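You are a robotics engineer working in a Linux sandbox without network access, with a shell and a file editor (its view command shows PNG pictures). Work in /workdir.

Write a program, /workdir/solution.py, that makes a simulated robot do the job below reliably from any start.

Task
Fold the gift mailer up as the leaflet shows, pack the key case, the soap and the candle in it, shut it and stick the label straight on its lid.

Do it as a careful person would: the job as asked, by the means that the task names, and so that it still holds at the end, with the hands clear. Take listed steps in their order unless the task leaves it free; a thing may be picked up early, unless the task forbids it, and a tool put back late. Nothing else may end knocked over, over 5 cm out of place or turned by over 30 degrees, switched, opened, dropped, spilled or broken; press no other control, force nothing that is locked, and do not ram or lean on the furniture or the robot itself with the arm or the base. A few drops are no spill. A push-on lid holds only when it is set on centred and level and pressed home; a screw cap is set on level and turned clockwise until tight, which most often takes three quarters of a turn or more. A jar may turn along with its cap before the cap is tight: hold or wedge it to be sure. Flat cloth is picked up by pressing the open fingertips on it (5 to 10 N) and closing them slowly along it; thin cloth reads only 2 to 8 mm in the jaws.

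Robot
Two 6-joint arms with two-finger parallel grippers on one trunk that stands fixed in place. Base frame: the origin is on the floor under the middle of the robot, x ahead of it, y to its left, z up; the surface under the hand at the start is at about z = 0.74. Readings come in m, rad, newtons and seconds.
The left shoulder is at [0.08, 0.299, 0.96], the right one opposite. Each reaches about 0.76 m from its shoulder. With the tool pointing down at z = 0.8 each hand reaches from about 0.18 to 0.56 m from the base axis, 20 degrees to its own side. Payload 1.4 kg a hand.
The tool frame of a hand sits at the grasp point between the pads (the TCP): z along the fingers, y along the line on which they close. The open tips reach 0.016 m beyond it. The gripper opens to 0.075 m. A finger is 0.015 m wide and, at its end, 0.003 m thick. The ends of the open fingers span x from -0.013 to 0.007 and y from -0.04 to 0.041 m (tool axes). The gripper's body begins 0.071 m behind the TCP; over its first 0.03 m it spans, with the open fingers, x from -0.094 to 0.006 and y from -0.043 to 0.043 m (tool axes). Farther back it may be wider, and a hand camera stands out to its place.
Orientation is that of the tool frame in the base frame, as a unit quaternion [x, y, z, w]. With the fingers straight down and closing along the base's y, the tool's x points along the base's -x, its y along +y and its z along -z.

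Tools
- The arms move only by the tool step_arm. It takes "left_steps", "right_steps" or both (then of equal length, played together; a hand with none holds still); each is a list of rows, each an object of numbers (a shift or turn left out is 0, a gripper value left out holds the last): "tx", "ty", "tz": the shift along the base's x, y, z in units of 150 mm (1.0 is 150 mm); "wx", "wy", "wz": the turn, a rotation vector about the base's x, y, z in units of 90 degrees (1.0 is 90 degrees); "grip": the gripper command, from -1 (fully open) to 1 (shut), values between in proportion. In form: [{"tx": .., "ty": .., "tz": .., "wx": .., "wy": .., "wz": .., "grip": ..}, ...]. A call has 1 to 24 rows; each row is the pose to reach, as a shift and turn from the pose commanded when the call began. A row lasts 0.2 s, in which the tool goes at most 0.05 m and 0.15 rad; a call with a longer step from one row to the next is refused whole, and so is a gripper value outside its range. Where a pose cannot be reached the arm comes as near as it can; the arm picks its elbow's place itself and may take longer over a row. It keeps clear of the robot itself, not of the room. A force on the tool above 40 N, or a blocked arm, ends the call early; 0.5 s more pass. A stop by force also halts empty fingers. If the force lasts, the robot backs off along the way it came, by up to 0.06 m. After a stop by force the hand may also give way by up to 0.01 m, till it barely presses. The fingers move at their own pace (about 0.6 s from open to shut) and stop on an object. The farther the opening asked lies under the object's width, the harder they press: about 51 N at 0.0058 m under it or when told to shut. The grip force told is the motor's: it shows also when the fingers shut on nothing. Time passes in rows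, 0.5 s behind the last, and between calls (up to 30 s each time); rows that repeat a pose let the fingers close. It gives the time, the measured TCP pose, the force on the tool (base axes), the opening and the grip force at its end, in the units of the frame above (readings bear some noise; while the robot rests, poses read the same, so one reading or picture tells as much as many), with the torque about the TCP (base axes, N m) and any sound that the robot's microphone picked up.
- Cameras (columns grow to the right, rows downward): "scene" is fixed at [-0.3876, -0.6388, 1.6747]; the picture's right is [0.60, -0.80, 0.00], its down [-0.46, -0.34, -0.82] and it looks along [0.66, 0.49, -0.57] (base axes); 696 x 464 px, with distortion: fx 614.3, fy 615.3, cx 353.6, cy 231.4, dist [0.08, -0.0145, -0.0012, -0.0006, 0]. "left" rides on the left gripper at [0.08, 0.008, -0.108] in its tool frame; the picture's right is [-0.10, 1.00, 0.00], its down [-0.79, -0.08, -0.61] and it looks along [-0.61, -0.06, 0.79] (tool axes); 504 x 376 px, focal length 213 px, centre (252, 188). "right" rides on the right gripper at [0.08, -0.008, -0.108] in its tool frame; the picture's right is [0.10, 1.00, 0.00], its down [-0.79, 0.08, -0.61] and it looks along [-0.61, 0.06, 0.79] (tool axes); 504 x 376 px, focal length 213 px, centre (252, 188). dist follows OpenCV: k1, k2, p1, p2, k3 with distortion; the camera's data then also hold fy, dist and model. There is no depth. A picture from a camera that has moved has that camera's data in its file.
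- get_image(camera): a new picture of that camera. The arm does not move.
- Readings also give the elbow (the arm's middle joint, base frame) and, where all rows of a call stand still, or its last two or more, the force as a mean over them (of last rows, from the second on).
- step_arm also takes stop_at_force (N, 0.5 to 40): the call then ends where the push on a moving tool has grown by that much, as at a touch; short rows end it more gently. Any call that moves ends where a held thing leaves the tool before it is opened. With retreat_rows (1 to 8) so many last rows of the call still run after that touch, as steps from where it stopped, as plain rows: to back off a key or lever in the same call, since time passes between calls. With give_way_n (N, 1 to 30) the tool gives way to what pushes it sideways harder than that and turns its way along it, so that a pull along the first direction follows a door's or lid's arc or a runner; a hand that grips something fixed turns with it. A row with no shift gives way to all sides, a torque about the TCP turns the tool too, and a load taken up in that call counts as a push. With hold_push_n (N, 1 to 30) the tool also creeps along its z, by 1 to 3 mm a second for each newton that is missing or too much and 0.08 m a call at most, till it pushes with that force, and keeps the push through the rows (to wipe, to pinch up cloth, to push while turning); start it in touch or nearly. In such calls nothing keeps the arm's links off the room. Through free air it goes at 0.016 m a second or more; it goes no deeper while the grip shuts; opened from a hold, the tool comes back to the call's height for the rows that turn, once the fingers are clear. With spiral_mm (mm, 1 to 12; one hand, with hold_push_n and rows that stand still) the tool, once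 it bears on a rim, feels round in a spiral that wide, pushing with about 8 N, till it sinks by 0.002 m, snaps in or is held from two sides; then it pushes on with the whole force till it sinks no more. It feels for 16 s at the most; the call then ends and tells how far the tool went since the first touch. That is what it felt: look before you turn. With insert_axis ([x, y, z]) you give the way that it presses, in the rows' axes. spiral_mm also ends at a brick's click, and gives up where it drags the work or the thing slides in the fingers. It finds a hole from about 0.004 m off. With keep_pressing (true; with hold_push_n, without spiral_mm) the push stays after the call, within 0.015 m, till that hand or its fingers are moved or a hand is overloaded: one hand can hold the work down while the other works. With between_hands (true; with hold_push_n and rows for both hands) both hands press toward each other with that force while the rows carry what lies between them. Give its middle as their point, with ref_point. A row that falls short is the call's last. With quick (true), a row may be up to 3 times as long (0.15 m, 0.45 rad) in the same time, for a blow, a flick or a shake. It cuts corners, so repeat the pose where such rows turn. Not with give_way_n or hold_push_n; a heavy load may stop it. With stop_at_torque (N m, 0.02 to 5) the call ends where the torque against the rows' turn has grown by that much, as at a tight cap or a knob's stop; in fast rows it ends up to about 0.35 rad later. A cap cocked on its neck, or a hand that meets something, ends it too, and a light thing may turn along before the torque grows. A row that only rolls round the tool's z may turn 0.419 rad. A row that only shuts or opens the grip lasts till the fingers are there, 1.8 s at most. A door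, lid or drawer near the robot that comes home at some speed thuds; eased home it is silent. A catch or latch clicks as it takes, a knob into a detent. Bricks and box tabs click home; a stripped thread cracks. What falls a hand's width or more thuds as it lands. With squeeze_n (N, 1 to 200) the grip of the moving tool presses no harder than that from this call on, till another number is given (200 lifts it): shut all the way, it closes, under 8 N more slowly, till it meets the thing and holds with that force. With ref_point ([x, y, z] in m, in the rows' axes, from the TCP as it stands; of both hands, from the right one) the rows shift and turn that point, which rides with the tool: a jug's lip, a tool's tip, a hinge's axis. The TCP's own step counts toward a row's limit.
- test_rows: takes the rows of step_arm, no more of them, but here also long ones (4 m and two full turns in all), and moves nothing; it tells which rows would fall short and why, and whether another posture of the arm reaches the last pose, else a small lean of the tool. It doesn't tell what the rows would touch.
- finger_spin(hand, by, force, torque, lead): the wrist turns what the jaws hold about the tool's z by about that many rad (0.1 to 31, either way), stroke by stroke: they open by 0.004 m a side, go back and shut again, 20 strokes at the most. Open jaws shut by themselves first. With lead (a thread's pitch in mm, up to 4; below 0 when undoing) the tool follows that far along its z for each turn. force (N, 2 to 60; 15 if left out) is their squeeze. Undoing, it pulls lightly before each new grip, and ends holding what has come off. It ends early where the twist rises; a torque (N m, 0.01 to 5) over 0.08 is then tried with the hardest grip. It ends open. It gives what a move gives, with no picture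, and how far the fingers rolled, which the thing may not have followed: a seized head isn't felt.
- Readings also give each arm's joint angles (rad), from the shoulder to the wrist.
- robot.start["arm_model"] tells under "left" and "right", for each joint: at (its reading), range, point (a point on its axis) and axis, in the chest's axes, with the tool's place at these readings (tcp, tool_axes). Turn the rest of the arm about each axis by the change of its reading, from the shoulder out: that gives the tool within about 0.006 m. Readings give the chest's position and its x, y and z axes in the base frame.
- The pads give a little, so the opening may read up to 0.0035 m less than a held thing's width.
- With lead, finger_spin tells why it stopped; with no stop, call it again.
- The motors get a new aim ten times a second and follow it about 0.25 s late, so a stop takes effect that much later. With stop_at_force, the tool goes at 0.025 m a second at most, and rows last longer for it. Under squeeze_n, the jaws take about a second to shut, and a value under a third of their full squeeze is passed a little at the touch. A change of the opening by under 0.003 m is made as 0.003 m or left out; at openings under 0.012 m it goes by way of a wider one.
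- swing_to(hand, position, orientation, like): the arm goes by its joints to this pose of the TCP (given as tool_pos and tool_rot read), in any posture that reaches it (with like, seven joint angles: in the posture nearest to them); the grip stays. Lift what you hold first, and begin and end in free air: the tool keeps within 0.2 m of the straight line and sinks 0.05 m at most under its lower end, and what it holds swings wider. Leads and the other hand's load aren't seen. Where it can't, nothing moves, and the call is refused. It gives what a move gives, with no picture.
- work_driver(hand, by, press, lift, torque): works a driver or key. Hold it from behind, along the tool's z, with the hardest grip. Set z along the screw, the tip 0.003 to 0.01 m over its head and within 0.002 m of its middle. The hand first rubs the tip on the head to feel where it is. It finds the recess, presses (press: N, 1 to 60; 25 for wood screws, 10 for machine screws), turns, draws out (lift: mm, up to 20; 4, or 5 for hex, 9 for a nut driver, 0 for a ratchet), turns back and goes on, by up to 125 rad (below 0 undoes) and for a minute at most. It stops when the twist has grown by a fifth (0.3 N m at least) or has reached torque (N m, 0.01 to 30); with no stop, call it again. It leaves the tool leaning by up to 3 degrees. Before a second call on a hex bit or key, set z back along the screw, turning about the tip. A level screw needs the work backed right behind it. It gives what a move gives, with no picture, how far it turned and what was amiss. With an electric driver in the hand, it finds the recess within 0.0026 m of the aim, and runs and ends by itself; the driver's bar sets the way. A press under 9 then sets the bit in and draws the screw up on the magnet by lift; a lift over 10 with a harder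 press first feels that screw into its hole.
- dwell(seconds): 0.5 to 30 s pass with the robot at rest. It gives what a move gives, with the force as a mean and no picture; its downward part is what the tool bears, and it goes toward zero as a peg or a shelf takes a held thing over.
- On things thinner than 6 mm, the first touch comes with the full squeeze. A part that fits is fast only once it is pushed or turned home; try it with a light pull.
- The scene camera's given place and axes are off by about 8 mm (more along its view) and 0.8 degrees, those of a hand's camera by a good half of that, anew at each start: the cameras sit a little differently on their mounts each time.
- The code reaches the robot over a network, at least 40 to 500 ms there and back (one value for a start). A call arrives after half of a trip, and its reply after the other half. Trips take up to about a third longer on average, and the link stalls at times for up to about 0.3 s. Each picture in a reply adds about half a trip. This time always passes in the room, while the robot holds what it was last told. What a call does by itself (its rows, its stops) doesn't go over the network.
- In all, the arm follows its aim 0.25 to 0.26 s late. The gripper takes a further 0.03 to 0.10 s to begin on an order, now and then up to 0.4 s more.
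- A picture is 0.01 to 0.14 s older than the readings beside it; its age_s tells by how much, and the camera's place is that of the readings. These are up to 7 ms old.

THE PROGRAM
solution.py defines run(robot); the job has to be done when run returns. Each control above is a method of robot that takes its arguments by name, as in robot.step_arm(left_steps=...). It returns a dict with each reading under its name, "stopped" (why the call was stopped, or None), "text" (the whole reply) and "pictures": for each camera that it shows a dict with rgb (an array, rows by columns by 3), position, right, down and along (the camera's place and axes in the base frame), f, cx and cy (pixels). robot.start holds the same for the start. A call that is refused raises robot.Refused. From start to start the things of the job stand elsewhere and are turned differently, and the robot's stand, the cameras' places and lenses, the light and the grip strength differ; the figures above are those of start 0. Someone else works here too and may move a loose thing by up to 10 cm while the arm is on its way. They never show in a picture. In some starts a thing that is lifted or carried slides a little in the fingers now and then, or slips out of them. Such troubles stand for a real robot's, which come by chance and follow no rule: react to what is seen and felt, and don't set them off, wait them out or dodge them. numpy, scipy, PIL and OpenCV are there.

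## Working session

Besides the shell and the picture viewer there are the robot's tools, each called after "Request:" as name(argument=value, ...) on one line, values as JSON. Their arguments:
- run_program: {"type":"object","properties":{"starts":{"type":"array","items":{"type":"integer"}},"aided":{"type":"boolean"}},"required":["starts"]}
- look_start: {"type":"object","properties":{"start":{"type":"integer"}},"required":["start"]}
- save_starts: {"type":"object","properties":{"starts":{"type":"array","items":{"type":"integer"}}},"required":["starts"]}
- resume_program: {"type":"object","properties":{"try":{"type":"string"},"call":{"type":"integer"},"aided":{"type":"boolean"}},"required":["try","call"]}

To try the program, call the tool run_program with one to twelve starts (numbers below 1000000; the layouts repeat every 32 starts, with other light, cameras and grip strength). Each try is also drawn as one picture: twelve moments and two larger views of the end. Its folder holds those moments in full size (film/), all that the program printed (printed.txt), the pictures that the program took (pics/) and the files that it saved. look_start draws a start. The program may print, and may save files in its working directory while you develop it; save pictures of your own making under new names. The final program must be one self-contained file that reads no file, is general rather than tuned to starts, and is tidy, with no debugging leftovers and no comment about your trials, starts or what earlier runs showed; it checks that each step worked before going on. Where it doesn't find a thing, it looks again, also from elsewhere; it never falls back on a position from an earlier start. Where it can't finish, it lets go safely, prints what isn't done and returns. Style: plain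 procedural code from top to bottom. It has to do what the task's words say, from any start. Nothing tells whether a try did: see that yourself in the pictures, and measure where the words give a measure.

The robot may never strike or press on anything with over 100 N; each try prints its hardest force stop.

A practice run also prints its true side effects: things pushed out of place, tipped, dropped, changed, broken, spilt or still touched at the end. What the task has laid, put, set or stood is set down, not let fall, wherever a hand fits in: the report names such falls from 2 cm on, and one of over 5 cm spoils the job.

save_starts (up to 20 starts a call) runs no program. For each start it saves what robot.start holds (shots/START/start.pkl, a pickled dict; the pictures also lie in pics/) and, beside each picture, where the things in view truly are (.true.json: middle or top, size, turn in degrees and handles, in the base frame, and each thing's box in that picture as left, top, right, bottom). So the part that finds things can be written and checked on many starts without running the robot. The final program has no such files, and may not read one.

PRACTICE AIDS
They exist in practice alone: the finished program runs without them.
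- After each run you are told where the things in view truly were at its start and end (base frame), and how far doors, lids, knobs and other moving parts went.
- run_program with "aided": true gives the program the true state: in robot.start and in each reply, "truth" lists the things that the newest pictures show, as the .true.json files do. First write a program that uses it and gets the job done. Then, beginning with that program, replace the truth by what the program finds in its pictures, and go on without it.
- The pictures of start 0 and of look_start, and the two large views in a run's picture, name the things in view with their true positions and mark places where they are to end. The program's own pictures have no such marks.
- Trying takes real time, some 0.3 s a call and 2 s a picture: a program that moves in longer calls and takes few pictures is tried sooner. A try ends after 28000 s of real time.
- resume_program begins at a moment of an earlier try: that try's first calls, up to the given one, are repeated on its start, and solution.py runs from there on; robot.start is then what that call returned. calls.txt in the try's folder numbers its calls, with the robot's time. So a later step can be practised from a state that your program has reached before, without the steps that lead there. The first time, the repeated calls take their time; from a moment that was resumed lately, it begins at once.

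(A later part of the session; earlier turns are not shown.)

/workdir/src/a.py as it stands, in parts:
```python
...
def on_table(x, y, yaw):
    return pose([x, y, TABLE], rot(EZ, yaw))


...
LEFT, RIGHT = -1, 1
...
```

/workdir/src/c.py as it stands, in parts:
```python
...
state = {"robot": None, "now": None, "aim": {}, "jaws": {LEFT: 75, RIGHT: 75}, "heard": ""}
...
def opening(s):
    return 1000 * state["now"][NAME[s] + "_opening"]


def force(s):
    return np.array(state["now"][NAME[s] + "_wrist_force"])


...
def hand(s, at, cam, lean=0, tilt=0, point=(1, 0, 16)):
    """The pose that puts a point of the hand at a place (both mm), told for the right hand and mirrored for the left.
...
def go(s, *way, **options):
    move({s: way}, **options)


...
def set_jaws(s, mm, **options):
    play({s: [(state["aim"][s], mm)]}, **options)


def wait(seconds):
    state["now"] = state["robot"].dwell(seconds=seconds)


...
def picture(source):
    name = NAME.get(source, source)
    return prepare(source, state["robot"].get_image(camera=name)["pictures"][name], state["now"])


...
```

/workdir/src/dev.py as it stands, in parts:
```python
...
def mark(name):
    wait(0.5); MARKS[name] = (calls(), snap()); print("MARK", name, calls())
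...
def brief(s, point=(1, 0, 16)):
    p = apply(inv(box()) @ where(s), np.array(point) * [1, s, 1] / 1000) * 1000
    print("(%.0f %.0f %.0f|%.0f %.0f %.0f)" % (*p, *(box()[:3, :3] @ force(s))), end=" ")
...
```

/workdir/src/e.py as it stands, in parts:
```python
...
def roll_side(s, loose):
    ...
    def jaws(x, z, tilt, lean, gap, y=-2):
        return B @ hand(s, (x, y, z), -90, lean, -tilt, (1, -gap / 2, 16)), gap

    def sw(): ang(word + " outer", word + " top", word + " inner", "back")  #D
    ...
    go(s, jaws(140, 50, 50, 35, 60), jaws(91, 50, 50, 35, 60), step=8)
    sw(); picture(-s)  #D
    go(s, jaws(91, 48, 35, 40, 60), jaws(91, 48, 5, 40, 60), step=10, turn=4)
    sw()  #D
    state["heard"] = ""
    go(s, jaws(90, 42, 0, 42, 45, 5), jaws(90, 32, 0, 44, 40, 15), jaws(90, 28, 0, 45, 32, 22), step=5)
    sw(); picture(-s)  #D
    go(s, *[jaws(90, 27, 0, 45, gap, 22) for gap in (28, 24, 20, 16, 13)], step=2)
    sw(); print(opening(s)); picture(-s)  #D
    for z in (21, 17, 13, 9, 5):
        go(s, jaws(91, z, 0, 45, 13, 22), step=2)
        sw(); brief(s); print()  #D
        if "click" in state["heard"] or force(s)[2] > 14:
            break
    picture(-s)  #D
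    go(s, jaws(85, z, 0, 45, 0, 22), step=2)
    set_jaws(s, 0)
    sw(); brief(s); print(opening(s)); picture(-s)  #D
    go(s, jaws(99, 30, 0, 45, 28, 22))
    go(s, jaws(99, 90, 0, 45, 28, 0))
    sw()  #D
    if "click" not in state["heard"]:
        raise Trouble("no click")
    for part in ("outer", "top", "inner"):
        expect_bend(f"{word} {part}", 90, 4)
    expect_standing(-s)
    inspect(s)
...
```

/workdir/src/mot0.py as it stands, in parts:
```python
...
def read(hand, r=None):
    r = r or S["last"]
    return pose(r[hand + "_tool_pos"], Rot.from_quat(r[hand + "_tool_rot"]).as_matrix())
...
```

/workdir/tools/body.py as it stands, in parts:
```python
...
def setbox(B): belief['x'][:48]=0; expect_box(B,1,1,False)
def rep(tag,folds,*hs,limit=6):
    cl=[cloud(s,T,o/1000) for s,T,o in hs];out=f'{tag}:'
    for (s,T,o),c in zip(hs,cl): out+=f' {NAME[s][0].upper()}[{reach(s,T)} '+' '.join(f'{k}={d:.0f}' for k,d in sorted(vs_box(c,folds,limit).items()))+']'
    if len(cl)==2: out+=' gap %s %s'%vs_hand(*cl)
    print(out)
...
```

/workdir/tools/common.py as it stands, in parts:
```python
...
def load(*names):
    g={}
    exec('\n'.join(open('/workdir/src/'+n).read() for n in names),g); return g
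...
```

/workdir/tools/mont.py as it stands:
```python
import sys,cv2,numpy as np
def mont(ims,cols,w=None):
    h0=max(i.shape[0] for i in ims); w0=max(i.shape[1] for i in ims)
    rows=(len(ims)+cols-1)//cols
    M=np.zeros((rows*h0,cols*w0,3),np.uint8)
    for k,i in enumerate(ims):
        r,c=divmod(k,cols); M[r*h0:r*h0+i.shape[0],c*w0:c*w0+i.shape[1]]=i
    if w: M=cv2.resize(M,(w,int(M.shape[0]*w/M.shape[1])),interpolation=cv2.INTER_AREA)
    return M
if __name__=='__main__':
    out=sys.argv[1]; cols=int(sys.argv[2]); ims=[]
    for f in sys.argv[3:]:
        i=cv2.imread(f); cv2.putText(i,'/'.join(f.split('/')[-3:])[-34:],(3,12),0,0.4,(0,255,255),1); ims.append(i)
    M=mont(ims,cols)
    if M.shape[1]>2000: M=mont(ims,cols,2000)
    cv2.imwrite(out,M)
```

```bash
cd /workdir && cat src/b.py && cat tools/m.sh tools/pics.py tools/tr.py tools/ck.py tools/b.sh
```

```text
# ---------------------------------------------------------------- what the robot believes

# One Kalman filter holds each arm's errors (joint offsets, camera mount, sag, foot), the scene camera's
# error, the mailer's pose (as a small change of belief["box"]) and the angles of its creases.
PART = {LEFT: np.arange(24), RIGHT: np.arange(24, 48), "scene": np.arange(48, 54), "box": np.arange(54, 60),
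        "bends": np.arange(60, 60 + len(CREASES))}
ARM_MEAN = np.r_[np.zeros(12), 0, 0.0006, 0.0001, 0.002, 0.001, 0, 0.0016, 0, -0.0013, 0, -0.008, 0]
ARM_SPREAD = np.r_[0.02, 0.02, 0.02, 0.035, 0.03, 0.04, 0.003, 0.003, 0.005, 0.006, 0.006, 0.006,
                   1e-5, 0.0004, 0.0008, 0.002, 0.002, 1e-5, 0.005, 0.003, 0.002, 0.009, 0.005, 0.001]
JOINT_PLAY = np.array([0.002, 0.001, 0.001, 0.002, 0.003, 0.004])
belief = {"x": np.r_[ARM_MEAN, ARM_MEAN, np.zeros(12 + len(CREASES))],
          "P": np.diag(np.r_[ARM_SPREAD, ARM_SPREAD, 0.008, 0.008, 0.014, 0.01, 0.01, 0.01, np.full(6 + len(CREASES), 1e-3)] ** 2),
          "box": np.eye(4), "mount": {}}


def forget(index, mean, spread):
    belief["x"][index] = mean
    belief["P"][index, :] = belief["P"][:, index] = 0
    belief["P"][index, index] = np.square(spread)


def expect_box(B, mm, deg, lying=True):
    """Believe that the mailer is at B, give or take so much; when lying, flat on the table."""
    rise, tilt = (0.3, 0.2) if lying else (mm, deg)
    belief["box"] = on_table(B[0, 3], B[1, 3], yaw_of(B)) if lying else B
    forget(PART["box"], 0, np.r_[np.array([mm, mm, rise]) / 1000, np.radians([tilt, tilt, deg])])


def expect_bend(name, deg, spread):
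    forget(PART["bends"][CREASES.index(name)], np.radians(deg), np.radians(spread))


def box(x=None):
    return belief["box"] @ twist((belief["x"] if x is None else x)[PART["box"]])


def bends():
    return dict(zip(CREASES, np.degrees(belief["x"][PART["bends"]])))


def doubt(name):
    i = PART["bends"][CREASES.index(name)]
    return np.degrees(np.sqrt(belief["P"][i, i]))


def panel(name):
    return box() @ panel_poses(bends())[name]


def foot_error(s, errors):
    return pose(foot(s)) @ twist(errors[18:24]) @ pose(-foot(s))


def true_tool(s, q, x=None):
    errors = (belief["x"] if x is None else x)[PART[s]]
    return foot_error(s, errors) @ forward(s, q + errors[:6] + errors[12:18] * weight_torques(s, q))[0]


def motor_angles(s, T):
    errors = belief["x"][PART[s]]
    q = inverse(s, inv(foot_error(s, errors)) @ T)
    return None if q is None else q - errors[:6] - errors[12:18] * weight_torques(s, q)


def kalman(J, miss, R):
    gain = belief["P"] @ J.T @ np.linalg.inv(J @ belief["P"] @ J.T + R)
    belief["x"] = belief["x"] + gain @ miss
    P = belief["P"] - gain @ J @ belief["P"]
    belief["P"] = (P + P.T) / 2


# ---------------------------------------------------------------- pictures

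def prepare(source, raw, readings):
    """A picture with its arm's angles and with maps of how teal each pixel is."""
    pic = dict(raw, source=source)
    if source != "scene":
        pic["q"] = np.delete(readings[NAME[source] + "_joint angles"], 2)
    r, g, b = cv2.split(cv2.GaussianBlur(pic["rgb"].astype(np.float32), (0, 0), 0.6))
    cool = 0.6 * g + 0.4 * b
    pic["cool"] = cool - r
    pic["teal"] = (cool - r) / (cool + r + 10)
    pic["teal"][(pic["teal"] > 0) & ((b > 1.35 * g + 4) | (b < 0.55 * g - 4))] = 0
    return pic


def given_camera(pic):
    return pose(pic["position"], frame(pic["along"], np.array(pic["right"])))


def camera(pic, x=None):
    x, source = belief["x"] if x is None else x, pic["source"]
    if source == "scene":
        return given_camera(pic) @ twist(x[PART[source]])
    return true_tool(source, pic["q"], x) @ belief["mount"][source] @ twist(x[PART[source]][6:12])


def project(pic, C, points):
    v = apply(inv(C), points)
    x, y = v[..., 0] / np.maximum(v[..., 2], 1e-3), v[..., 1] / np.maximum(v[..., 2], 1e-3)
    if "dist" in pic:
        k1, k2, p1, p2, k3 = pic["dist"]
        r2 = np.minimum(x * x + y * y, 1.5)
        g = 1 + r2 * (k1 + r2 * (k2 + r2 * k3))
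        x, y = x * g + 2 * p1 * x * y + p2 * (r2 + 2 * x * x), y * g + p1 * (r2 + 2 * y * y) + 2 * p2 * x * y
    return np.stack([x * pic["f"] + pic["cx"], y * pic.get("fy", pic["f"]) + pic["cy"]], -1)


def sample(image, uv, fill=np.nan):
    return ndimage.map_coordinates(image, [uv[..., 1], uv[..., 0]], order=1, cval=fill)


def across(pic, C, points, tangents):
    """Where points of a line show in the picture, and the line's normal there."""
    uv = project(pic, C, points)
    t = project(pic, C, points + tangents * 1e-3) - uv
    t /= np.linalg.norm(t, axis=1)[:, None] + 1e-12
    return uv, np.c_[-t[:, 1], t[:, 0]]


def top_view(pic, image, xs, ys, z):
    """The picture as a map of the level plane at height z."""
    C, (X, Y) = camera(pic), np.meshgrid(xs, ys, indexing="ij")
    points = np.dstack([X, Y, np.full_like(X, z)])
    return np.where(apply(inv(C), points)[..., 2] > 0.03, sample(image, project(pic, C, points)), np.nan)


def camera_slopes(pic, C, points, normals):
    """How far points move along their normals in the picture for a small twist of the camera."""
    uv = project(pic, C, points)
    return np.stack([((project(pic, C @ twist(e * 1e-5), points) - uv) * normals).sum(1) / 1e-5 for e in np.eye(6)], 1)


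def fit_mount(s, pics):
    """Find how a hand's camera sits, from the outline of its open fingers, which stays colourless in all pictures."""
    finger = np.array([(6.1, 56.9, -40.1), (6.7, 44.6, -12.5), (7.2, 40.8, 6.4), (5.7, 40.2, 15.9), (5.0, 37.8, 15.9),
                       (-5.2, 37.7, 16.1), (-18.8, 38.1, 3.5), (-34.3, 38.7, -17.7)]) / 1000
    points, tangents = [], []
    for sign in (1, -1):
        corners = finger * [1, sign, 1]
        for a, b, n in zip(corners, corners[1:], (8, 8, 8, 2, 3, 8, 8)):
            points += [a + (b - a) * (i + 0.5) / n for i in range(n)]
            tangents += [unit(b - a) * sign] * n
    points, tangents = np.array(points), np.array(tangents)
    pic, colour, C = pics[0], np.mean([np.abs(p["cool"]) for p in pics], 0), belief["mount"][s]
    uv, normals = across(pic, C, points, tangents)
    shifts = np.mgrid[-18:19, -18:19].reshape(2, -1).T
    step = sample(colour, uv + shifts[:, None] + 3 * normals, 0) - sample(colour, uv + shifts[:, None] - 3 * normals, 0)
    m = np.r_[-shifts[np.clip(step, -15, 15).sum(1).argmax()] * 0.15 / pic["f"], 0, 0, 0, 0]
    prior = 1 / ARM_SPREAD[6:12] ** 2
    for reach in (5, 4, 3, 2.5):
        uv, normals = across(pic, C @ twist(m), points, tangents)
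        v = sample(colour, uv[:, None] + np.linspace(-reach, reach, 21)[:, None] * normals[:, None], 0)
        low, high = v[:, :2].mean(1), v[:, -2:].mean(1)
        off = (0.5 - np.clip((v - low[:, None]) / (high - low + 1e-6)[:, None], 0, 1).mean(1)) * 2.1 * reach
        w = ((high > low + 12) & (low < 0.45 * high)) / (1 + (3 * off / reach) ** 2)
        J = camera_slopes(pic, C @ twist(m), points, normals)
        H = J.T @ (J * w[:, None]) + np.diag(prior)
        m = m + np.linalg.solve(H, J.T @ (w * off) - prior * m)
    if w.sum() < 30:
        return False
    i = PART[s][6:12]
    belief["x"][i], belief["P"][np.ix_(i, i)] = m, np.linalg.inv(H)
    return True


def match_blank(pics, centre, span, yaws):
    """The pose of the flat blank that covers the most teal, and the share of its area that is seen to be teal."""
    cell, n, m = 0.004, 75, int(span / 0.004)
    steps = cell * np.arange(-n - m, n + m + 1)
    maps = [top_view(pic, pic["teal"], centre[0] + steps, centre[1] + steps, TABLE + CARD) for pic in pics]
    vote = np.clip(sum((t > 0.12) * 1.0 - (t < -0.1) for t in maps), -1, 1).astype(np.float32)
    best, share = None, -1
    for yaw in yaws:
        shape = np.zeros((2 * n + 1, 2 * n + 1), np.float32)
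        for outline in OUTLINES:
            corners = (outline @ rot(EZ, yaw)[:2, :2].T / cell + n)[:, ::-1]
            cv2.fillConvexPoly(shape, np.round(corners * 8).astype(np.int32), 1, shift=3)
        score = cv2.matchTemplate(vote, shape, cv2.TM_CCORR) / shape.sum()
        if score.max() > share:
            i, j = np.unravel_index(score.argmax(), score.shape)
            best, share = on_table(centre[0] + (i - m) * cell, centre[1] + (j - m) * cell, yaw), score.max()
    return best, share


def card_hit(poses, eye, points):
    """For the ray to each point, the share of the way at which it meets each panel (inf if it misses)."""
    hits = np.full((len(points), len(poses)), np.inf)
    for k, (T, outline) in enumerate(zip(poses, OUTLINES)):
        start, way = apply(inv(T), eye), (points - eye) @ T[:3, :3]
        t = (CARD / 2 - start[2]) / (way[:, 2] + 1e-12)
        hits[:, k] = np.where((t > 0) & inside(outline, start[:2] + t[:, None] * way[:, :2]), t, np.inf)
    return hits


def seen_rim(pic, C, angles):
    """The rim points of the faces that a camera sees, with the card's cut edge or the room next to them."""
    poses = np.array(list(panel_poses(dict(zip(CREASES, np.degrees(angles)))).values()))
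    R, eye = poses[RIM_PANEL, :3, :3], C[:3, 3]
    middle = np.einsum("nij,nj->ni", R, np.c_[RIM[:, :2], np.full(len(RIM), CARD / 2)]) + poses[RIM_PANEL, :3, 3]
    tangents = np.einsum("nij,nj->ni", R[..., :2], RIM[:, 2:4])
    facing = ((eye - middle) * R[..., 2]).sum(1) / np.linalg.norm(eye - middle, axis=1)
    half = np.sign(facing)[:, None] * R[..., 2] * CARD / 2
    points = middle + half
    uv, normals = across(pic, C, points, tangents * np.sign(facing)[:, None])
    depth = apply(inv(C), points)[:, 2]
    keep = (abs(facing) > 0.12) & (depth > 0.03) & (uv > 0).all(1) & (uv < pic["teal"].shape[::-1]).all(1)
    outward = normals @ C[:3, :2].T * (depth / pic["f"])[:, None]
    cut_width = ((project(pic, C, middle - half) - uv) * normals).sum(1) * RIM[:, 5]
    others = RIM_PANEL[keep, None] != np.arange(len(poses))
    within = np.where(others, card_hit(poses, eye, (points - 2 * outward)[keep]), np.inf).min(1)
    beyond = np.where(others, card_hit(poses, eye, (points + 3 * outward)[keep]), np.inf).min(1)
    good = (within > 1) & (np.isinf(beyond) | ((beyond > 1 + 0.006 / depth[keep]) & (cut_width[keep] > 2)))
    index = np.flatnonzero(keep)[good]
    J = np.zeros((len(index), len(CREASES)))
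    for k, name in enumerate(CREASES):
        (x, y), T = PANELS[name][1], poses[k + 1]
        swing = np.cross(T[:3, :3] @ unit((y, -x, 0)), points[index] - apply(T, (x / 1000, y / 1000, CARD / 2)))
        J[:, k] = RIM_MOVES[index, k] * ((project(pic, C, points[index] + 1e-5 * swing) - uv[index]) * normals[index]).sum(1) / 1e-5
    J = np.c_[camera_slopes(pic, C, points[index], normals[index]), J]
    return uv[index], normals[index], J, np.isinf(beyond[good]), index


def find_edges(pic, uv, normals, reach, against_room):
    """How far along each normal the teal ends, whether such an end was found, and whether the view is free there."""
    s, k = np.arange(-reach - 3, reach + 3.01, 0.5), 5
    at = uv[:, None] + s[:, None] * normals[:, None]
    teal, cool = sample(pic["teal"], at), np.nan_to_num(sample(pic["cool"], at))
    drop = np.nan_to_num(teal[:, k - 2:-k - 2] - teal[:, k + 2:len(s) - k + 2])
    ends = np.where(against_room[:, None], teal[:, 2 * k:] < -0.1, (teal[:, k + 2:len(s) - k + 2] < 0.1) & (drop > 0.15) & (reach < 10))
    score = np.where((teal[:, :-2 * k] > 0.12) & ends, drop * (1 - 0.4 * abs(s[k:-k]) / reach), 0)
    j = score.argmax(1) + k
    run = cool[np.arange(len(uv))[:, None], j[:, None] + np.arange(-k, k + 1)]
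    run = np.minimum.accumulate(run, axis=1)
    high, low = run[:, :2].mean(1), run[:, -1]
    off = s[j] - 2.75 + 0.5 * np.clip((run - low[:, None]) / (high - low + 1e-6)[:, None], 0, 1).sum(1)
    free = ((teal[:, [0, -1]] > 0.12) | (teal[:, [0, -1]] < -0.1)).all(1)
    return off, score.max(1) > 0.03, free


def fit_box(pic, start=None):
    """Fit the mailer's outline to a picture and update the belief.  Gives the share of the outline that fits."""
    def view(x):
        return inv(box(x)) @ camera(pic, x)
    C0, angles, n = view(belief["x"]), belief["x"][PART["bends"]], 6 + len(CREASES)
    link, noise = np.zeros((n, len(belief["x"]))), np.diag(np.r_[[2e-4] * 3, [5e-4] * 3, [0.004] * len(CREASES)] ** 2)
    link[6:, PART["bends"]] = np.eye(len(CREASES))
    for i in np.r_[PART[pic["source"]], PART["box"]]:
        link[:6, i] = untwist(inv(C0) @ view(belief["x"] + 1e-5 * (np.arange(len(belief["x"])) == i))) / 1e-5
    if pic["source"] != "scene":
        play = link[:, PART[pic["source"]][:6]] * JOINT_PLAY
        noise += play @ play.T
    spread = link @ belief["P"] @ link.T + noise
    prior, m = np.linalg.inv(spread), np.zeros(n)
    if start is not None:
        m[:6] = untwist(inv(C0) @ inv(start) @ camera(pic))
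    for limit in (40, 30, 20, 14, 9, 6, 4, 3, 3):
        uv, normals, J, against_room, index = seen_rim(pic, C0 @ twist(m[:6]), angles + m[6:])
        if len(uv) < 20:
            return 0
        unsure = np.sqrt(((J @ spread) * J).sum(1))
        reach = int(min(limit, 4 + 3 * np.percentile(unsure, 80)))
        off, found, free = find_edges(pic, uv, normals, reach, against_room)
        found &= abs(off) < 3 + 3.5 * unsure
        scale, d = max(0.6, reach / 4), np.zeros(n)
        for _ in range(6):
            w = found / (1 + ((off - J @ d) / scale) ** 2)
            H = J.T @ (J * w[:, None]) / scale ** 2
            d = np.linalg.solve(H + prior, J.T @ (w * off) / scale ** 2 - prior @ m)
        m = m + d
    fits = found & (abs(off - J @ d) < 1.5)
    share = fits.sum() / max(1, (fits | (free & against_room)).sum())
    pic["fit"] = (uv, fits, free, index, m @ prior @ m)
    if fits.sum() < 20 or share < 0.5:
        return 0
    R = np.linalg.inv(H / 2 + 1e-4 * prior)
    kalman(link, m + R @ prior @ m / 2, R + noise)
    return share

#!/bin/bash
# montage of the last run's pictures: m.sh cols scale [idx...]
cd /workdir; r=$(ls runs | tail -1); c=$1; s=$2; shift 2; python3 tools/pics.py $r $c $s - "$@"
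import sys,pickle,cv2,glob
sys.path.insert(0,'/workdir/tools')
from mont import mont
# usage: pics.py RUN cols scale [crop x0,y0,x1,y1|-] idx...   (idx into the run's pictures, or cN = call number; none = all)
L,M,n0=pickle.load(open(glob.glob(f'/workdir/runs/{sys.argv[1]}*')[0]+'/log.pkl','rb'));cols=int(sys.argv[2]);sc=float(sys.argv[3]);crop=sys.argv[4]
ims=[];by={}
for i,e in enumerate(L):
    if e[0]=='get_image':
        im=cv2.convertScaleAbs(e[1]['pictures'][e[2]]['rgb'][...,::-1],alpha=1.3).copy();x0=y0=0
        if crop!='-': x0,y0,x1,y1=map(int,crop.split(','));im=im[y0:y1,x0:x1]
        elif e[2]=='scene' and len([k for k in L if k[2] in('left','right')]): x0,y0=96,44;im=im[44:420,96:600]
        im=cv2.resize(im,None,fx=sc,fy=sc,interpolation=cv2.INTER_CUBIC if sc>1 else cv2.INTER_AREA)
        if e[3] and e[3][0]:
            for p,f,fr in zip(*e[3][0][:3]): cv2.circle(im,(int((p[0]-x0+.5)*8*sc-4),int((p[1]-y0+.5)*8*sc-4)),6,(0,255,0) if f else (0,0,255) if fr else (255,0,255),-1,cv2.LINE_AA,3)
        cv2.putText(im,f'{len(ims)}:{n0+i+1} {e[2][0]}'+(' %.2f'%e[3][1] if e[3] else ''),(3,12),0,0.45,(0,255,255),1);by['c%d'%(n0+i+1)]=im;ims.append(im)
print(len(ims),'pictures')
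if sys.argv[5:]: ims=[by[k] if k[0]=='c' else ims[int(k)] for k in sys.argv[5:]]
cv2.imwrite('/workdir/tmp/m.png',mont(ims,cols))
# tr.py RUN mark from to panel... : true panel centres and tips in the frame of the box believed at that mark
import sys; sys.path.insert(0,'/workdir/tools')
from common import *
g=load('a.py','b.py','c.py','d.py','dev.py');np.set_printoptions(precision=0);globals().update({k:v for k,v in g.items() if not k.startswith('__')})
L,M,n0=pickle.load(open(glob.glob(f'/workdir/runs/{sys.argv[1]}*')[0]+'/log.pkl','rb'))
st,b,d=M[sys.argv[2]][1];belief.update(b);B=box();by={ab(n) if n!='base' else 'B':n for n in TN};by['lid']='lid';by['li']='left inner'
for i in range(int(sys.argv[3]),int(sys.argv[4])+1):
    r=L[i-1-n0][1];state['now']=r;t={k['name']:k for k in r.get('truth',[])};o=''
    for a in sys.argv[5:]:
        k=t.get('gift mailer'+TN[by[a]]) if a in by else next((v for n,v in t.items() if n.startswith(a)),None)
        o+=f' {a}:'+(str(1000*apply(inv(B)@d['D'],k['centre']))+str(k.get('now','')) if k else '?')
    print(i,L[i-1-n0][0][:4],o,*[f"{NAME[s][0].upper()}{1000*apply(inv(B),tip(where(s)))}" for s in NAME if NAME[s]+'_tool_pos' in r])
import sys,pickle,base64,zlib,glob
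run=glob.glob(f'/workdir/runs/{sys.argv[1]}*')[0];L,M,_=pickle.load(open(run+'/log.pkl','rb'))
open('/workdir/src/saved.py','w').write('SAVED = %r\n'%base64.b64encode(zlib.compress(pickle.dumps(M[sys.argv[2]]))).decode());print(run.split('/')[-1],'call',M[sys.argv[2]][0])
#!/bin/bash
# build solution.py for development: parts + dev + saved + probe
cd /workdir/src; cat a.py b.py c.py d.py $(ls e.py f.py g.py 2>/dev/null) dev.py saved.py ${1:-p.py} > ../solution.py; cd ..; python3 -m py_compile solution.py && echo built
```

```bash
cd /workdir && python3 tools/pics.py 043 3 1.0 - 2 3 4 5 6 7 8
```

```text
9 pictures
```

View /workdir/tmp/m.png

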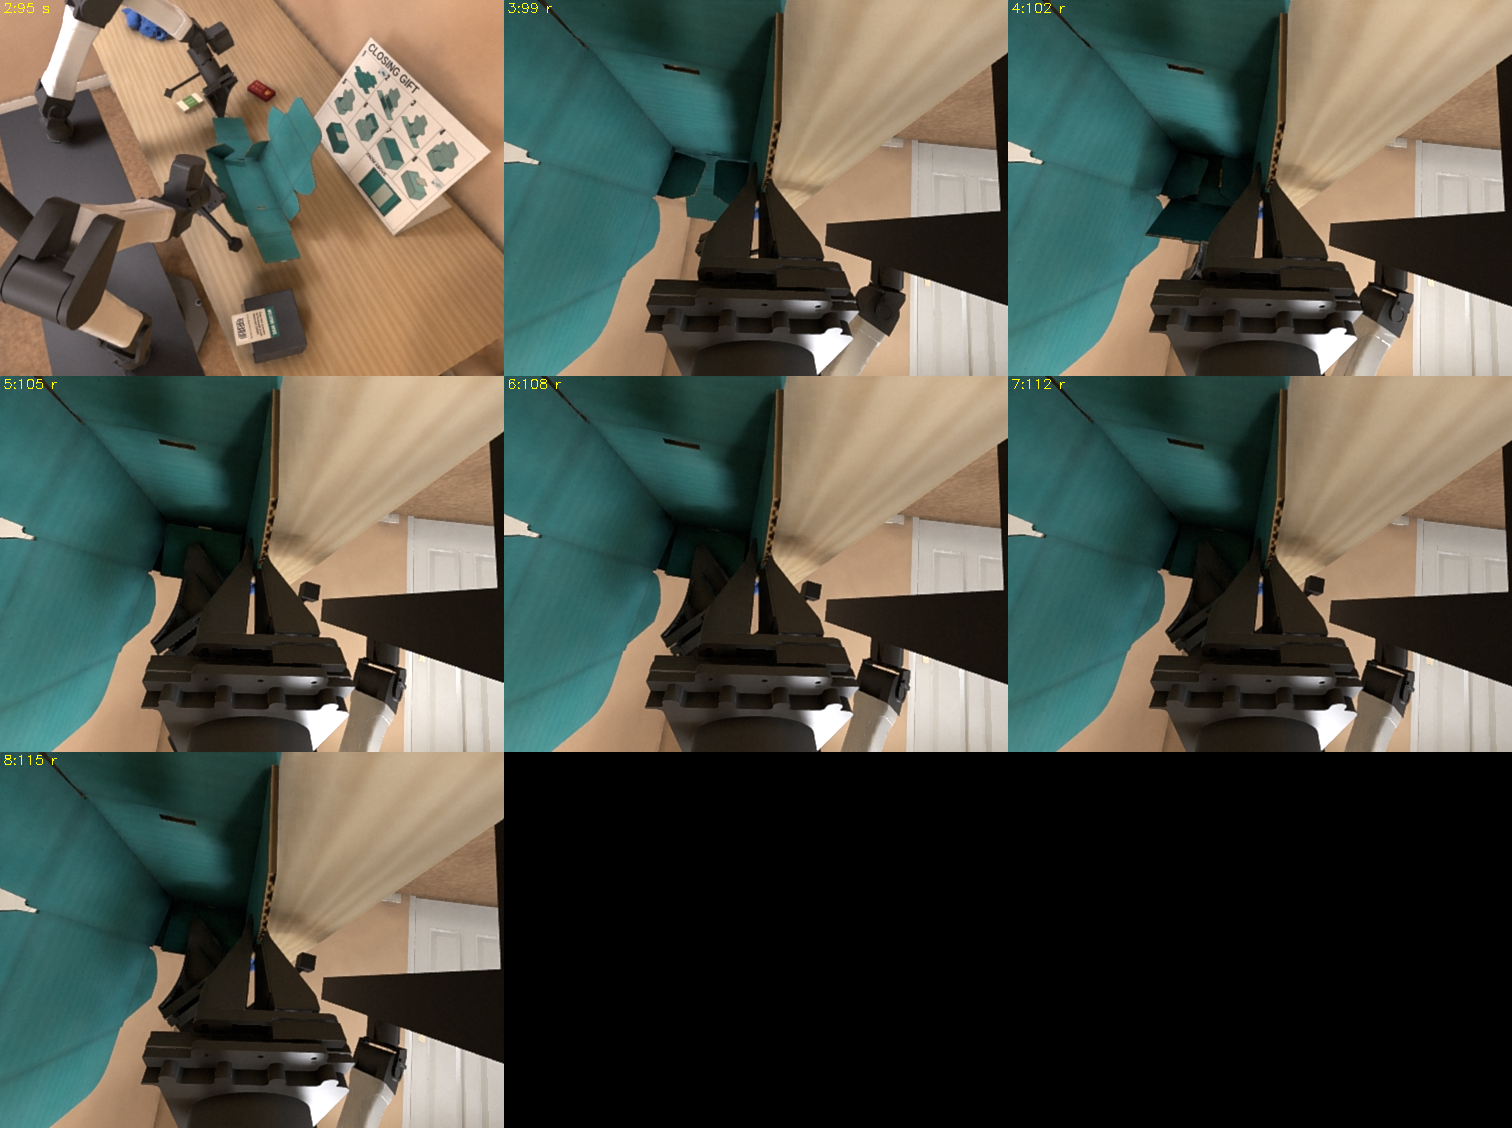

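```bash
cd /workdir && python3 - <<'E'
import cv2,numpy as np
ims=[]
for n in ('129','132','135','140','143'):
    im=cv2.imread(f'runs/043_start9/pics/{n}_right.png')[130:300,130:330].astype(np.float32)/255
    im=(np.clip(im*3.0,0,1)**0.7*255).astype('u1')
    ims.append(cv2.resize(im,None,fx=2.6,fy=2.6,interpolation=cv2.INTER_CUBIC))
ims.append(ims[0]*0)
cv2.imwrite('tmp/m.png',np.vstack([np.hstack(ims[:3]),np.hstack(ims[3:])]))
E
python3 - <<'E'
import sys; sys.path.insert(0,'/workdir/tools')
from body import *
B=on_table(0.385,-0.02,-93);setbox(B)
F={'front':87,'back':80,'lid':8,'left outer':90,'left top':69,'left inner':108,'left front ear':90,'left back ear':90}
for z in (27,21,17,13):
    rep(f'z{z}',F,(LEFT,B@hand(LEFT,(91,22,z),-90,45,0,(1,-6.5,16)),13),limit=10)
E
```

```text
z27: L[ f+/left back ear=5 f+/left front ear=5 f+/left inner=8 f+/left outer=1 f+/left top=2 f-/left back ear=6 f-/left front ear=6 f-/left inner=0 f-/left outer=9 f-/left top=3 rail/left front ear=8 rail/left inner=3 rail/left outer=5 rail/left top=2 tip+/left back ear=5 tip+/left inner=9 tip+/left outer=1 tip-/left back ear=6 tip-/left inner=0 tip-/left outer=9]
z21: L[ f+/left back ear=5 f+/left front ear=5 f+/left inner=8 f+/left outer=1 f+/left top=2 f-/left back ear=6 f-/left front ear=6 f-/left inner=0 f-/left outer=9 f-/left top=3 rail/left front ear=2 rail/left inner=1 rail/left outer=0 rail/left top=0 tip+/left back ear=5 tip+/left inner=9 tip+/left outer=1 tip-/left back ear=6 tip-/left inner=0 tip-/left outer=9]
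z17: L[ f+/left back ear=5 f+/left front ear=5 f+/left inner=8 f+/left outer=1 f+/left top=2 f-/left back ear=6 f-/left front ear=6 f-/left inner=0 f-/left outer=9 f-/left top=3 rail/left front ear=0 rail/left inner=0 rail/left outer=0 rail/left top=0 tip+/left back ear=5 tip+/left inner=10 tip+/left outer=1 tip-/left back ear=6 tip-/left inner=0 tip-/left outer=9]
z13: L[ f+/left back ear=5 f+/left front ear=5 f+/left inner=8 f+/left outer=1 f+/left top=2 f-/left back ear=6 f-/left front ear=6 f-/left inner=0 f-/left outer=9 f-/left top=3 rail/front=8 rail/left front ear=0 rail/left inner=0 rail/left outer=0 rail/left top=0 tip+/base=7 tip+/left back ear=5 tip+/left inner=10 tip+/left outer=1 tip-/base=7 tip-/left back ear=6 tip-/left inner=0 tip-/left outer=9]
```

View /workdir/tmp/m.png

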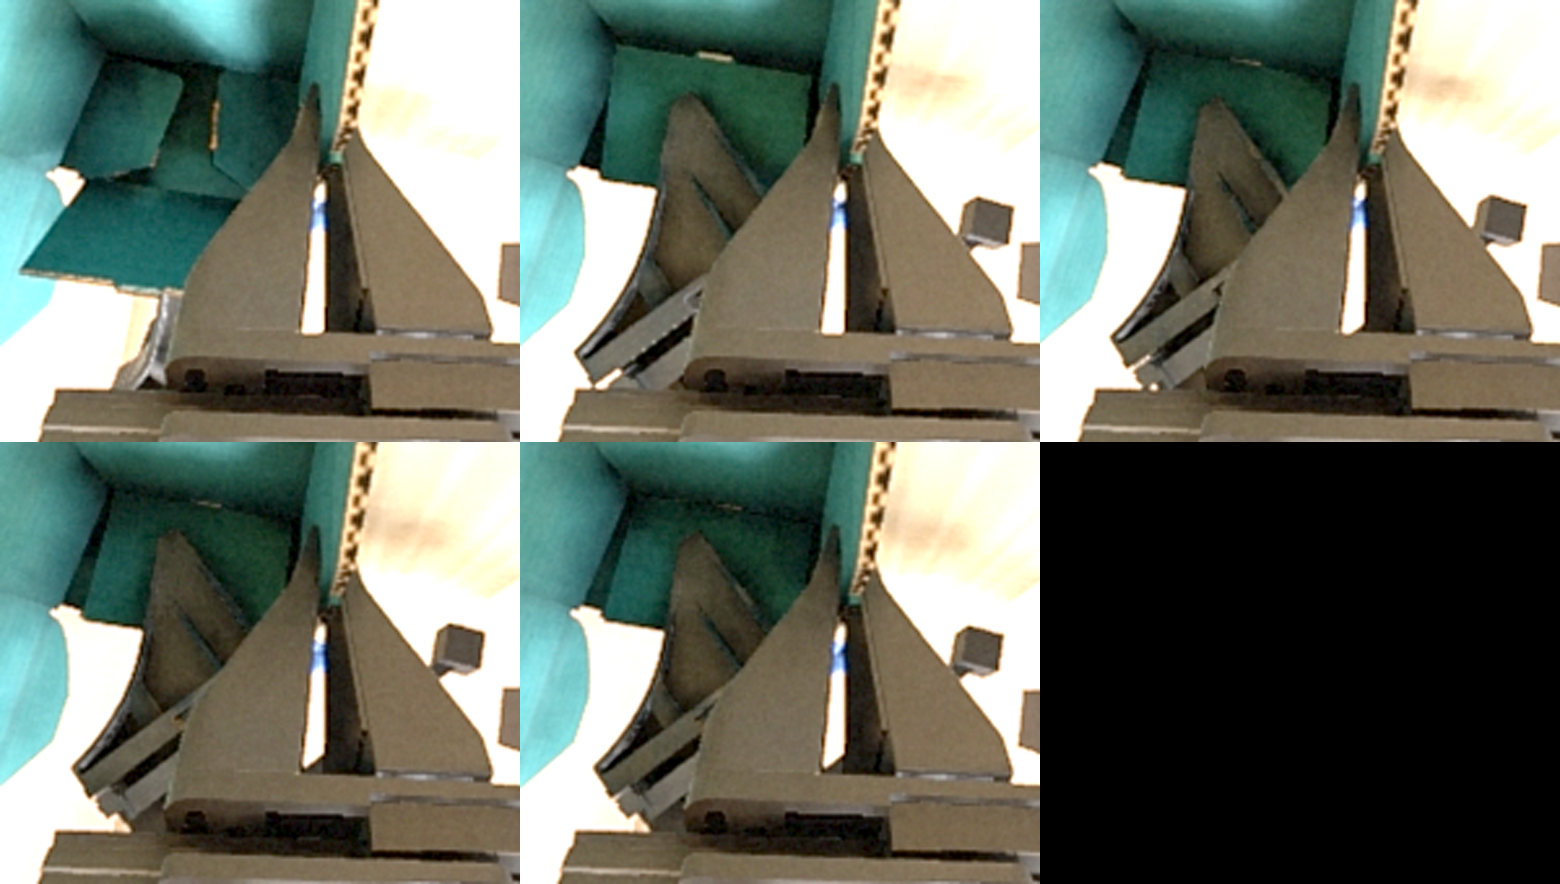

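```bash
cd /workdir && python3 - <<'E'
s=open('src/e.py').read()
a=s.index("    sw(); print(opening(s)); picture(-s)  #D\n    for z in (21")
b=s.index("    go(s, jaws(99, 30, 0, 45, 28, 22))")
s=s[:a]+'''    sw(); print(opening(s))  #D
    mark("straddled")  #D
    for squeeze in (6, 10, 16):
        go(s, jaws(85, 27, 0, 45, 0, 22), squeeze_n=squeeze)
        wait(1)
        sw(); print(opening(s), state["now"][word + "_grip_force"])  #D
        for z in (22, 19, 16, 13, 10, 7):
            go(s, jaws(85, z, 0, 45, 0, 22), step=2)
            sw(); brief(s); print(opening(s))  #D
            if "click" in state["heard"] or force(s)[2] > 16:
                break
        picture(-s)  #D
        if "click" in state["heard"]:
            break
    set_jaws(s, 20, squeeze_n=200)
'''+s[b:]
open('src/e.py','w').write(s)
E
tools/b.sh
```

```text
built
```

Request:
resume_program(try="041_start9", call=75, aided=true)

```text
start 9: the program crashed; ended at 245 s after 57 calls; force stops 0; side effects: gift box front is still touched; gift box left inner is still touched; picture: runs/044_start9/film.png
truly, at the start (base frame, m): gift mailer middle [0.353, 0.012, 0.741], turned -91.0 degrees; key case middle [0.653, 0.314, 0.748], turned 112.0 degrees; gift mailer inside top [0.357, 0.012, 0.743], turned -91.0 degrees; soap middle [0.425, 0.365, 0.748], turned 13.0 degrees; candle middle [0.485, 0.252, 0.749], turned -59.0 degrees; label middle [0.29, -0.354, 0.815], turned -105.0 degrees; label feeder middle [0.327, -0.364, 0.777], turned -105.0 degrees; gift mailer left inner wall middle [0.359, 0.21, 0.741], turned to -0.0 degrees (shut 90.0, open 0.0); gift mailer left wall top middle [0.358, 0.173, 0.741], turned to -0.0 degrees (shut 90.0, open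 0.0); gift mailer left outer wall middle [0.357, 0.135, 0.741], turned to -0.0 degrees (shut 90.0, open 0.0); gift mailer left front ear middle [0.272, 0.122, 0.741], turned to -0.0 degrees (shut 90.0, open 0.0); gift mailer left back ear middle [0.441, 0.118, 0.741], turned to 0.0 degrees (shut 90.0, open 0.0); gift mailer front wall middle [0.268, 0.014, 0.741], turned to 0.0 degrees (shut 90.0, open 0.0); gift mailer left lid wing middle [0.526, 0.11, 0.741], turned to 0.0 degrees (shut 90.0, open 0.0); gift mailer back wall middle [0.44, 0.01, 0.741], turned to -0.0 degrees (shut 90.0, open 0.0); gift mailer right inner wall middle [0.348, -0.186, 0.741], turned to -0.0 degrees (shut 90.0, open 0.0)
truly, at the end (base frame, m): gift mailer middle [0.403, -0.01, 0.743], turned -97.0 degrees; key case middle [0.653, 0.314, 0.748], turned 112.0 degrees; gift mailer inside top [0.407, -0.011, 0.744], turned -97.0 degrees; soap middle [0.425, 0.365, 0.748], turned 13.0 degrees; candle middle [0.485, 0.252, 0.749], turned -59.0 degrees; label middle [0.29, -0.354, 0.815], turned -105.0 degrees; gift mailer left inner wall middle [0.414, 0.079, 0.817], turned to 68.7 degrees (shut 90.0, open 0.0); gift mailer right front ear middle [0.335, -0.111, 0.775], turned to 1.2 degrees (shut 90.0, open 0.0); gift mailer left wall top middle [0.417, 0.112, 0.807], turned to 40.7 degrees (shut 90.0, open 0.0); gift mailer left front ear middle [0.38, 0.078, 0.78], turned to 89.2 degrees (shut 90.0, open 0.0); gift mailer front wall middle [0.347, -0.004, 0.777], turned to 82.9 degrees (shut 90.0, open 0.0); gift mailer left outer wall middle [0.415, 0.095, 0.774], turned to 58.4 degrees (shut 90.0, open 0.0); gift mailer left back ear middle [0.447, 0.07, 0.78], turned to 88.6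 degrees (shut 90.0, open 0.0); gift mailer left lid wing middle [0.481, 0.082, 0.861], turned to 1.3 degrees (shut 90.0, open 0.0); gift mailer right outer wall middle [0.388, -0.132, 0.742], turned to 0.8 degrees (shut 90.0, open 0.0); gift mailer lid middle [0.47, -0.02, 0.86], turned to 4.1 degrees (shut 90.0, open 0.0)
truly, parts that move: gift mailer left inner wall turns from 90 (shut) to 0 (open) degrees: -0 at the start, -1.2 to 112.4 on the way, 68.7 at the end; gift mailer left wall top turns from 90 (shut) to 0 (open) degrees: -0 at the start, -1.2 to 75.6 on the way, 40.7 at the end; gift mailer left outer wall turns from 90 (shut) to 0 (open) degrees: -0 at the start, -0 to 92.6 on the way, 58.4 at the end; gift mailer left front ear turns from 90 (shut) to 0 (open) degrees: -0 at the start, -0 to 172 on the way, 89.2 at the end; gift mailer left back ear turns from 90 (shut) to 0 (open) degrees: 0 at the start, -9.8 to 163.2 on the way, 88.6 at the end; gift mailer front wall turns from 90 (shut) to 0 (open) degrees: 0 at the start, 0 to 87.4 on the way, 82.9 at the end; gift mailer left lid wing turns from 90 (shut) to 0 (open) degrees: 0 at the start, 0 to 1.7 on the way, 1.3 at the end; gift mailer back wall turns from 90 (shut) to 0 (open) degrees: -0 at the start, -0 to 89.3 on the way, 80.8 at the end
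<172 87 74> (-51 -44 36|0 -3 -1) <98 87 74?> 
<163 87 56> (-49 57 33|1 2 3) <92 87 56?> 
ears [-1 -4 0|0 0 -0] lfe=98/92 fr=87 ba=89 rbe=-10 li=5
MARK ears 92
<27 12 12 79> <69 6 5 79?> <93 42 11 79> <91 76 33 79> <91 72 84 79> STOP 106 stopped in row 8 (left hand): the held thing left the tool; 
<90 69 108 79> 11.9
MARK straddled 108
<90 69 111 80> 9.2 7.4
<90 68 112 80> (-85 23 25|2 3 9) 9.2
<90 68 112 80> (-85 25 23|3 5 10) 9.2
<90 68 112 80> (-85 26 22|4 6 10) 9.6
<90 68 112 80> (-85 26 20|4 8 19) 9.2
<90 68 112 80> 9.2 6.9
<90 68 112 80> (-86 22 23|2 2 2) 9.2
<90 68 112 80> (-85 23 22|1 2 5) 9.2
<90 68 112 80> (-85 24 21|2 2 10) 9.2
<90 70 110 80> (-86 25 20|6 8 21) 9.2
<90 70 110 81> 8.6 35.2
<90 70 110 81> (-87 21 23|-0 -1 1) 8.6
<90 70 110 81> (-86 22 21|1 2 5) 8.6
<90 70 110 81> (-86 24 21|4 5 16) 8.6
<90 70 110 81> (-86 25 20|7 7 24) 8.6
<58 41 69 81?> Traceback (most recent call last):
  File "<frozen runpy>", line 203, in _run_module_as_main
  File "<frozen runpy>", line 88, in _run_code
  File "solution.py", line 1037, in run
    fold_ears(LEFT, True); mark("ears"); roll_side(LEFT, True); mark("rolled")
                                         ~~~~~~~~~^^^^^^^^^^^^
  File "solution.py", line 944, in roll_side
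    raise Trouble("no click")
<run_path>.Trouble: no click
```

```bash
cd /workdir && python3 tools/tr.py 044 straddled 106 130 li lwt lo lfe lbe fr B 2>&1 | cut -c1-220; python3 - <<'E'
import pickle
L,M,n0=pickle.load(open('/workdir/runs/044_start9/log.pkl','rb'))
for k in L[40][1]['truth']:
    if 'left' in k['name'] and ('top' in k['name'] or 'inner' in k['name']): print(k)
E
```

```text
106 step  li:[-80.   4.  40.]107.7 lwt:? lo:[-89.   4.  36.]89.9 lfe:[-86. -29.  37.]90.1 lbe:[-85.  40.  38.]90.2 fr:[ -2. -53.  36.]83.2 B:[-1.  2.  2.] L[-84.  22.  27.] R[ 48. -53.  47.]
107 step  li:[-80.   4.  40.]107.8 lwt:? lo:[-89.   4.  36.]89.8 lfe:[-87. -29.  37.]89.9 lbe:[-85.  40.  38.]89.9 fr:[ -2. -53.  36.]83.3 B:[-1.  2.  2.] L[-84.  22.  27.] R[ 48. -53.  47.]
108 dwel  li:[-80.   4.  40.]107.9 lwt:? lo:[-89.   4.  36.]89.8 lfe:[-87. -29.  37.]89.8 lbe:[-85.  40.  38.]89.8 fr:[ -2. -53.  36.]83.3 B:[-1.  2.  2.] L[-84.  22.  27.] R[ 48. -53.  47.]
109 step  li:[-82.   4.  39.]110.7 lwt:? lo:[-89.   4.  36.]90.0 lfe:[-87. -29.  37.]89.5 lbe:[-85.  40.  38.]89.9 fr:[ -2. -53.  36.]83.3 B:[-1.  2.  2.] L[-85.  22.  27.] R[ 48. -53.  47.]
110 dwel  li:[-82.   4.  39.]110.7 lwt:? lo:[-89.   4.  36.]90.0 lfe:[-87. -29.  37.]89.5 lbe:[-85.  40.  38.]89.9 fr:[ -2. -53.  36.]83.3 B:[-1.  2.  2.] L[-86.  22.  27.] R[ 48. -53.  47.]
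111 step  li:[-83.   6.  39.]111.9 lwt:? lo:[-89.   5.  36.]90.0 lfe:[-86. -28.  37.]89.5 lbe:[-85.  41.  38.]89.7 fr:[ -1. -52.  36.]83.1 B:[0. 3. 2.] L[-85.  23.  25.] R[ 48. -52.  47.]
112 step  li:[-82.   6.  39.]112.1 lwt:? lo:[-89.   6.  36.]90.0 lfe:[-86. -27.  37.]89.5 lbe:[-85.  41.  38.]89.5 fr:[ -1. -52.  36.]83.1 B:[0. 3. 2.] L[-85.  25.  23.] R[ 48. -52.  47.]
113 step  li:[-82.   6.  39.]112.1 lwt:? lo:[-89.   6.  36.]90.0 lfe:[-86. -27.  37.]89.5 lbe:[-85.  41.  38.]89.5 fr:[ -1. -52.  36.]83.1 B:[0. 3. 2.] L[-85.  26.  22.] R[ 48. -52.  47.]
114 step  li:[-82.   6.  39.]112.3 lwt:? lo:[-89.   6.  36.]90.0 lfe:[-86. -27.  37.]89.5 lbe:[-84.  41.  38.]89.5 fr:[ -1. -52.  36.]83.0 B:[0. 3. 2.] L[-85.  26.  20.] R[ 48. -52.  47.]
115 get_  li:[-82.   6.  39.]112.3 lwt:? lo:[-89.   6.  36.]90.0 lfe:[-86. -27.  37.]89.5 lbe:[-84.  41.  38.]89.5 fr:[ -1. -52.  36.]83.0 B:[0. 3. 2.]
116 step  li:[-85.   1.  41.]112.3 lwt:? lo:[-91.   2.  38.]90.0 lfe:[-88. -31.  39.]89.5 lbe:[-88.  36.  40.]89.5 fr:[ -4. -54.  37.]83.1 B:[-4.  1.  3.] L[-88.  22.  25.] R[ 46. -54.  48.]
117 dwel  li:[-85.   1.  41.]112.4 lwt:? lo:[-91.   2.  38.]90.0 lfe:[-88. -31.  39.]89.5 lbe:[-88.  36.  40.]89.5 fr:[ -4. -54.  37.]83.1 B:[-4.  1.  3.] L[-88.  22.  25.] R[ 46. -54.  48.]
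118 step  li:[-84.   2.  40.]112.4 lwt:? lo:[-90.   3.  37.]90.0 lfe:[-88. -30.  38.]89.5 lbe:[-86.  37.  38.]89.5 fr:[ -2. -53.  36.]83.1 B:[-2.  2.  2.] L[-86.  22.  23.] R[ 47. -53.  47.]
119 step  li:[-83.   4.  39.]112.4 lwt:? lo:[-90.   4.  36.]90.0 lfe:[-87. -29.  37.]89.5 lbe:[-87.  38.  38.]89.5 fr:[ -2. -53.  36.]83.1 B:[-2.  2.  2.] L[-85.  23.  22.] R[ 48. -52.  47.]
120 step  li:[-84.   5.  39.]112.4 lwt:? lo:[-90.   4.  36.]90.0 lfe:[-87. -29.  37.]89.5 lbe:[-86.  39.  38.]89.5 fr:[ -2. -52.  36.]83.0 B:[-1.  3.  2.] L[-85.  24.  21.] R[ 48. -52.  47.]
121 step  li:[-83.   5.  39.]110.2 lwt:? lo:[-90.   5.  36.]90.1 lfe:[-87. -28.  37.]89.6 lbe:[-86.  40.  38.]89.6 fr:[ -2. -52.  36.]83.0 B:[-1.  3.  2.] L[-86.  25.  20.] R[ 48. -52.  47.]
122 get_  li:[-83.   5.  39.]109.9 lwt:? lo:[-89.   5.  36.]90.1 lfe:[-87. -28.  37.]89.7 lbe:[-86.  40.  38.]89.7 fr:[ -2. -52.  36.]83.0 B:[-1.  3.  2.]
123 step  li:[-86.   1.  42.]110.3 lwt:? lo:[-93.   1.  39.]90.0 lfe:[-90. -32.  41.]89.5 lbe:[-89.  36.  40.]89.5 fr:[ -5. -55.  38.]82.8 B:[-6.  1.  3.] L[-89.  22.  25.] R[ 45. -54.  49.]
124 dwel  li:[-87.   1.  42.]110.4 lwt:? lo:[-93.   1.  39.]90.0 lfe:[-90. -32.  41.]89.5 lbe:[-89.  36.  40.]89.5 fr:[ -5. -55.  38.]82.8 B:[-6.  1.  3.] L[-89.  22.  25.] R[ 45. -54.  49.]
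125 step  li:[-86.   1.  41.]110.4 lwt:? lo:[-92.   1.  38.]89.9 lfe:[-89. -31.  39.]89.5 lbe:[-89.  36.  39.]89.5 fr:[ -4. -54.  37.]82.8 B:[-5.  1.  3.] L[-87.  21.  23.] R[ 46. -53.  48.]
126 step  li:[-84.   2.  39.]110.2 lwt:? lo:[-90.   3.  36.]90.0 lfe:[-88. -30.  37.]89.5 lbe:[-87.  36.  38.]89.5 fr:[ -3. -53.  36.]82.9 B:[-3.  2.  2.] L[-86.  22.  21.] R[ 48. -53.  47.]
127 step  li:[-83.   4.  39.]110.2 lwt:? lo:[-90.   4.  36.]90.0 lfe:[-87. -29.  37.]89.6 lbe:[-87.  38.  38.]89.6 fr:[ -2. -53.  36.]82.8 B:[-2.  3.  2.] L[-86.  24.  21.] R[ 48. -52.  47.]
128 step  li:[-84.   5.  39.]110.1 lwt:? lo:[-90.   4.  36.]90.2 lfe:[-87. -29.  37.]89.7 lbe:[-86.  39.  38.]89.8 fr:[ -2. -52.  36.]82.8 B:[-1.  3.  2.] L[-86.  25.  20.] R[ 48. -52.  47.]
129 get_  li:[-84.   5.  39.]110.1 lwt:? lo:[-90.   4.  36.]90.2 lfe:[-87. -29.  37.]89.7 lbe:[-86.  39.  38.]89.8 fr:[ -2. -52.  36.]82.8 B:[-1.  3.  2.]
130 step  li:[-78.   4.  40.]104.7 lwt:? lo:[-90.   5.  36.]89.5 lfe:[-87. -28.  37.]89.4 lbe:[-87.  38.  38.]89.3 fr:[ -2. -52.  36.]82.7 B:[-2.  3.  2.] L[-84.  26.  23.] R[ 48. -52.  47.]
{'name': 'gift mailer left inner wall', 'centre': [0.413, 0.069, 0.781], 'handles': [[0.413, 0.069, 0.755]], 'moves': 'turns', 'axis': [0.99, -0.13, -0.01], 'pivot': [0.414, 0.069, 0.815], 'now': 112.3, 'shut_open': [90.0, 0.0]}
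{'name': 'gift mailer left wall top', 'centre': [0.414, 0.072, 0.814], 'moves': 'turns', 'axis': [0.99, -0.13, -0.01], 'pivot': [0.414, 0.075, 0.812], 'now': 67.6, 'shut_open': [90.0, 0.0]}
```

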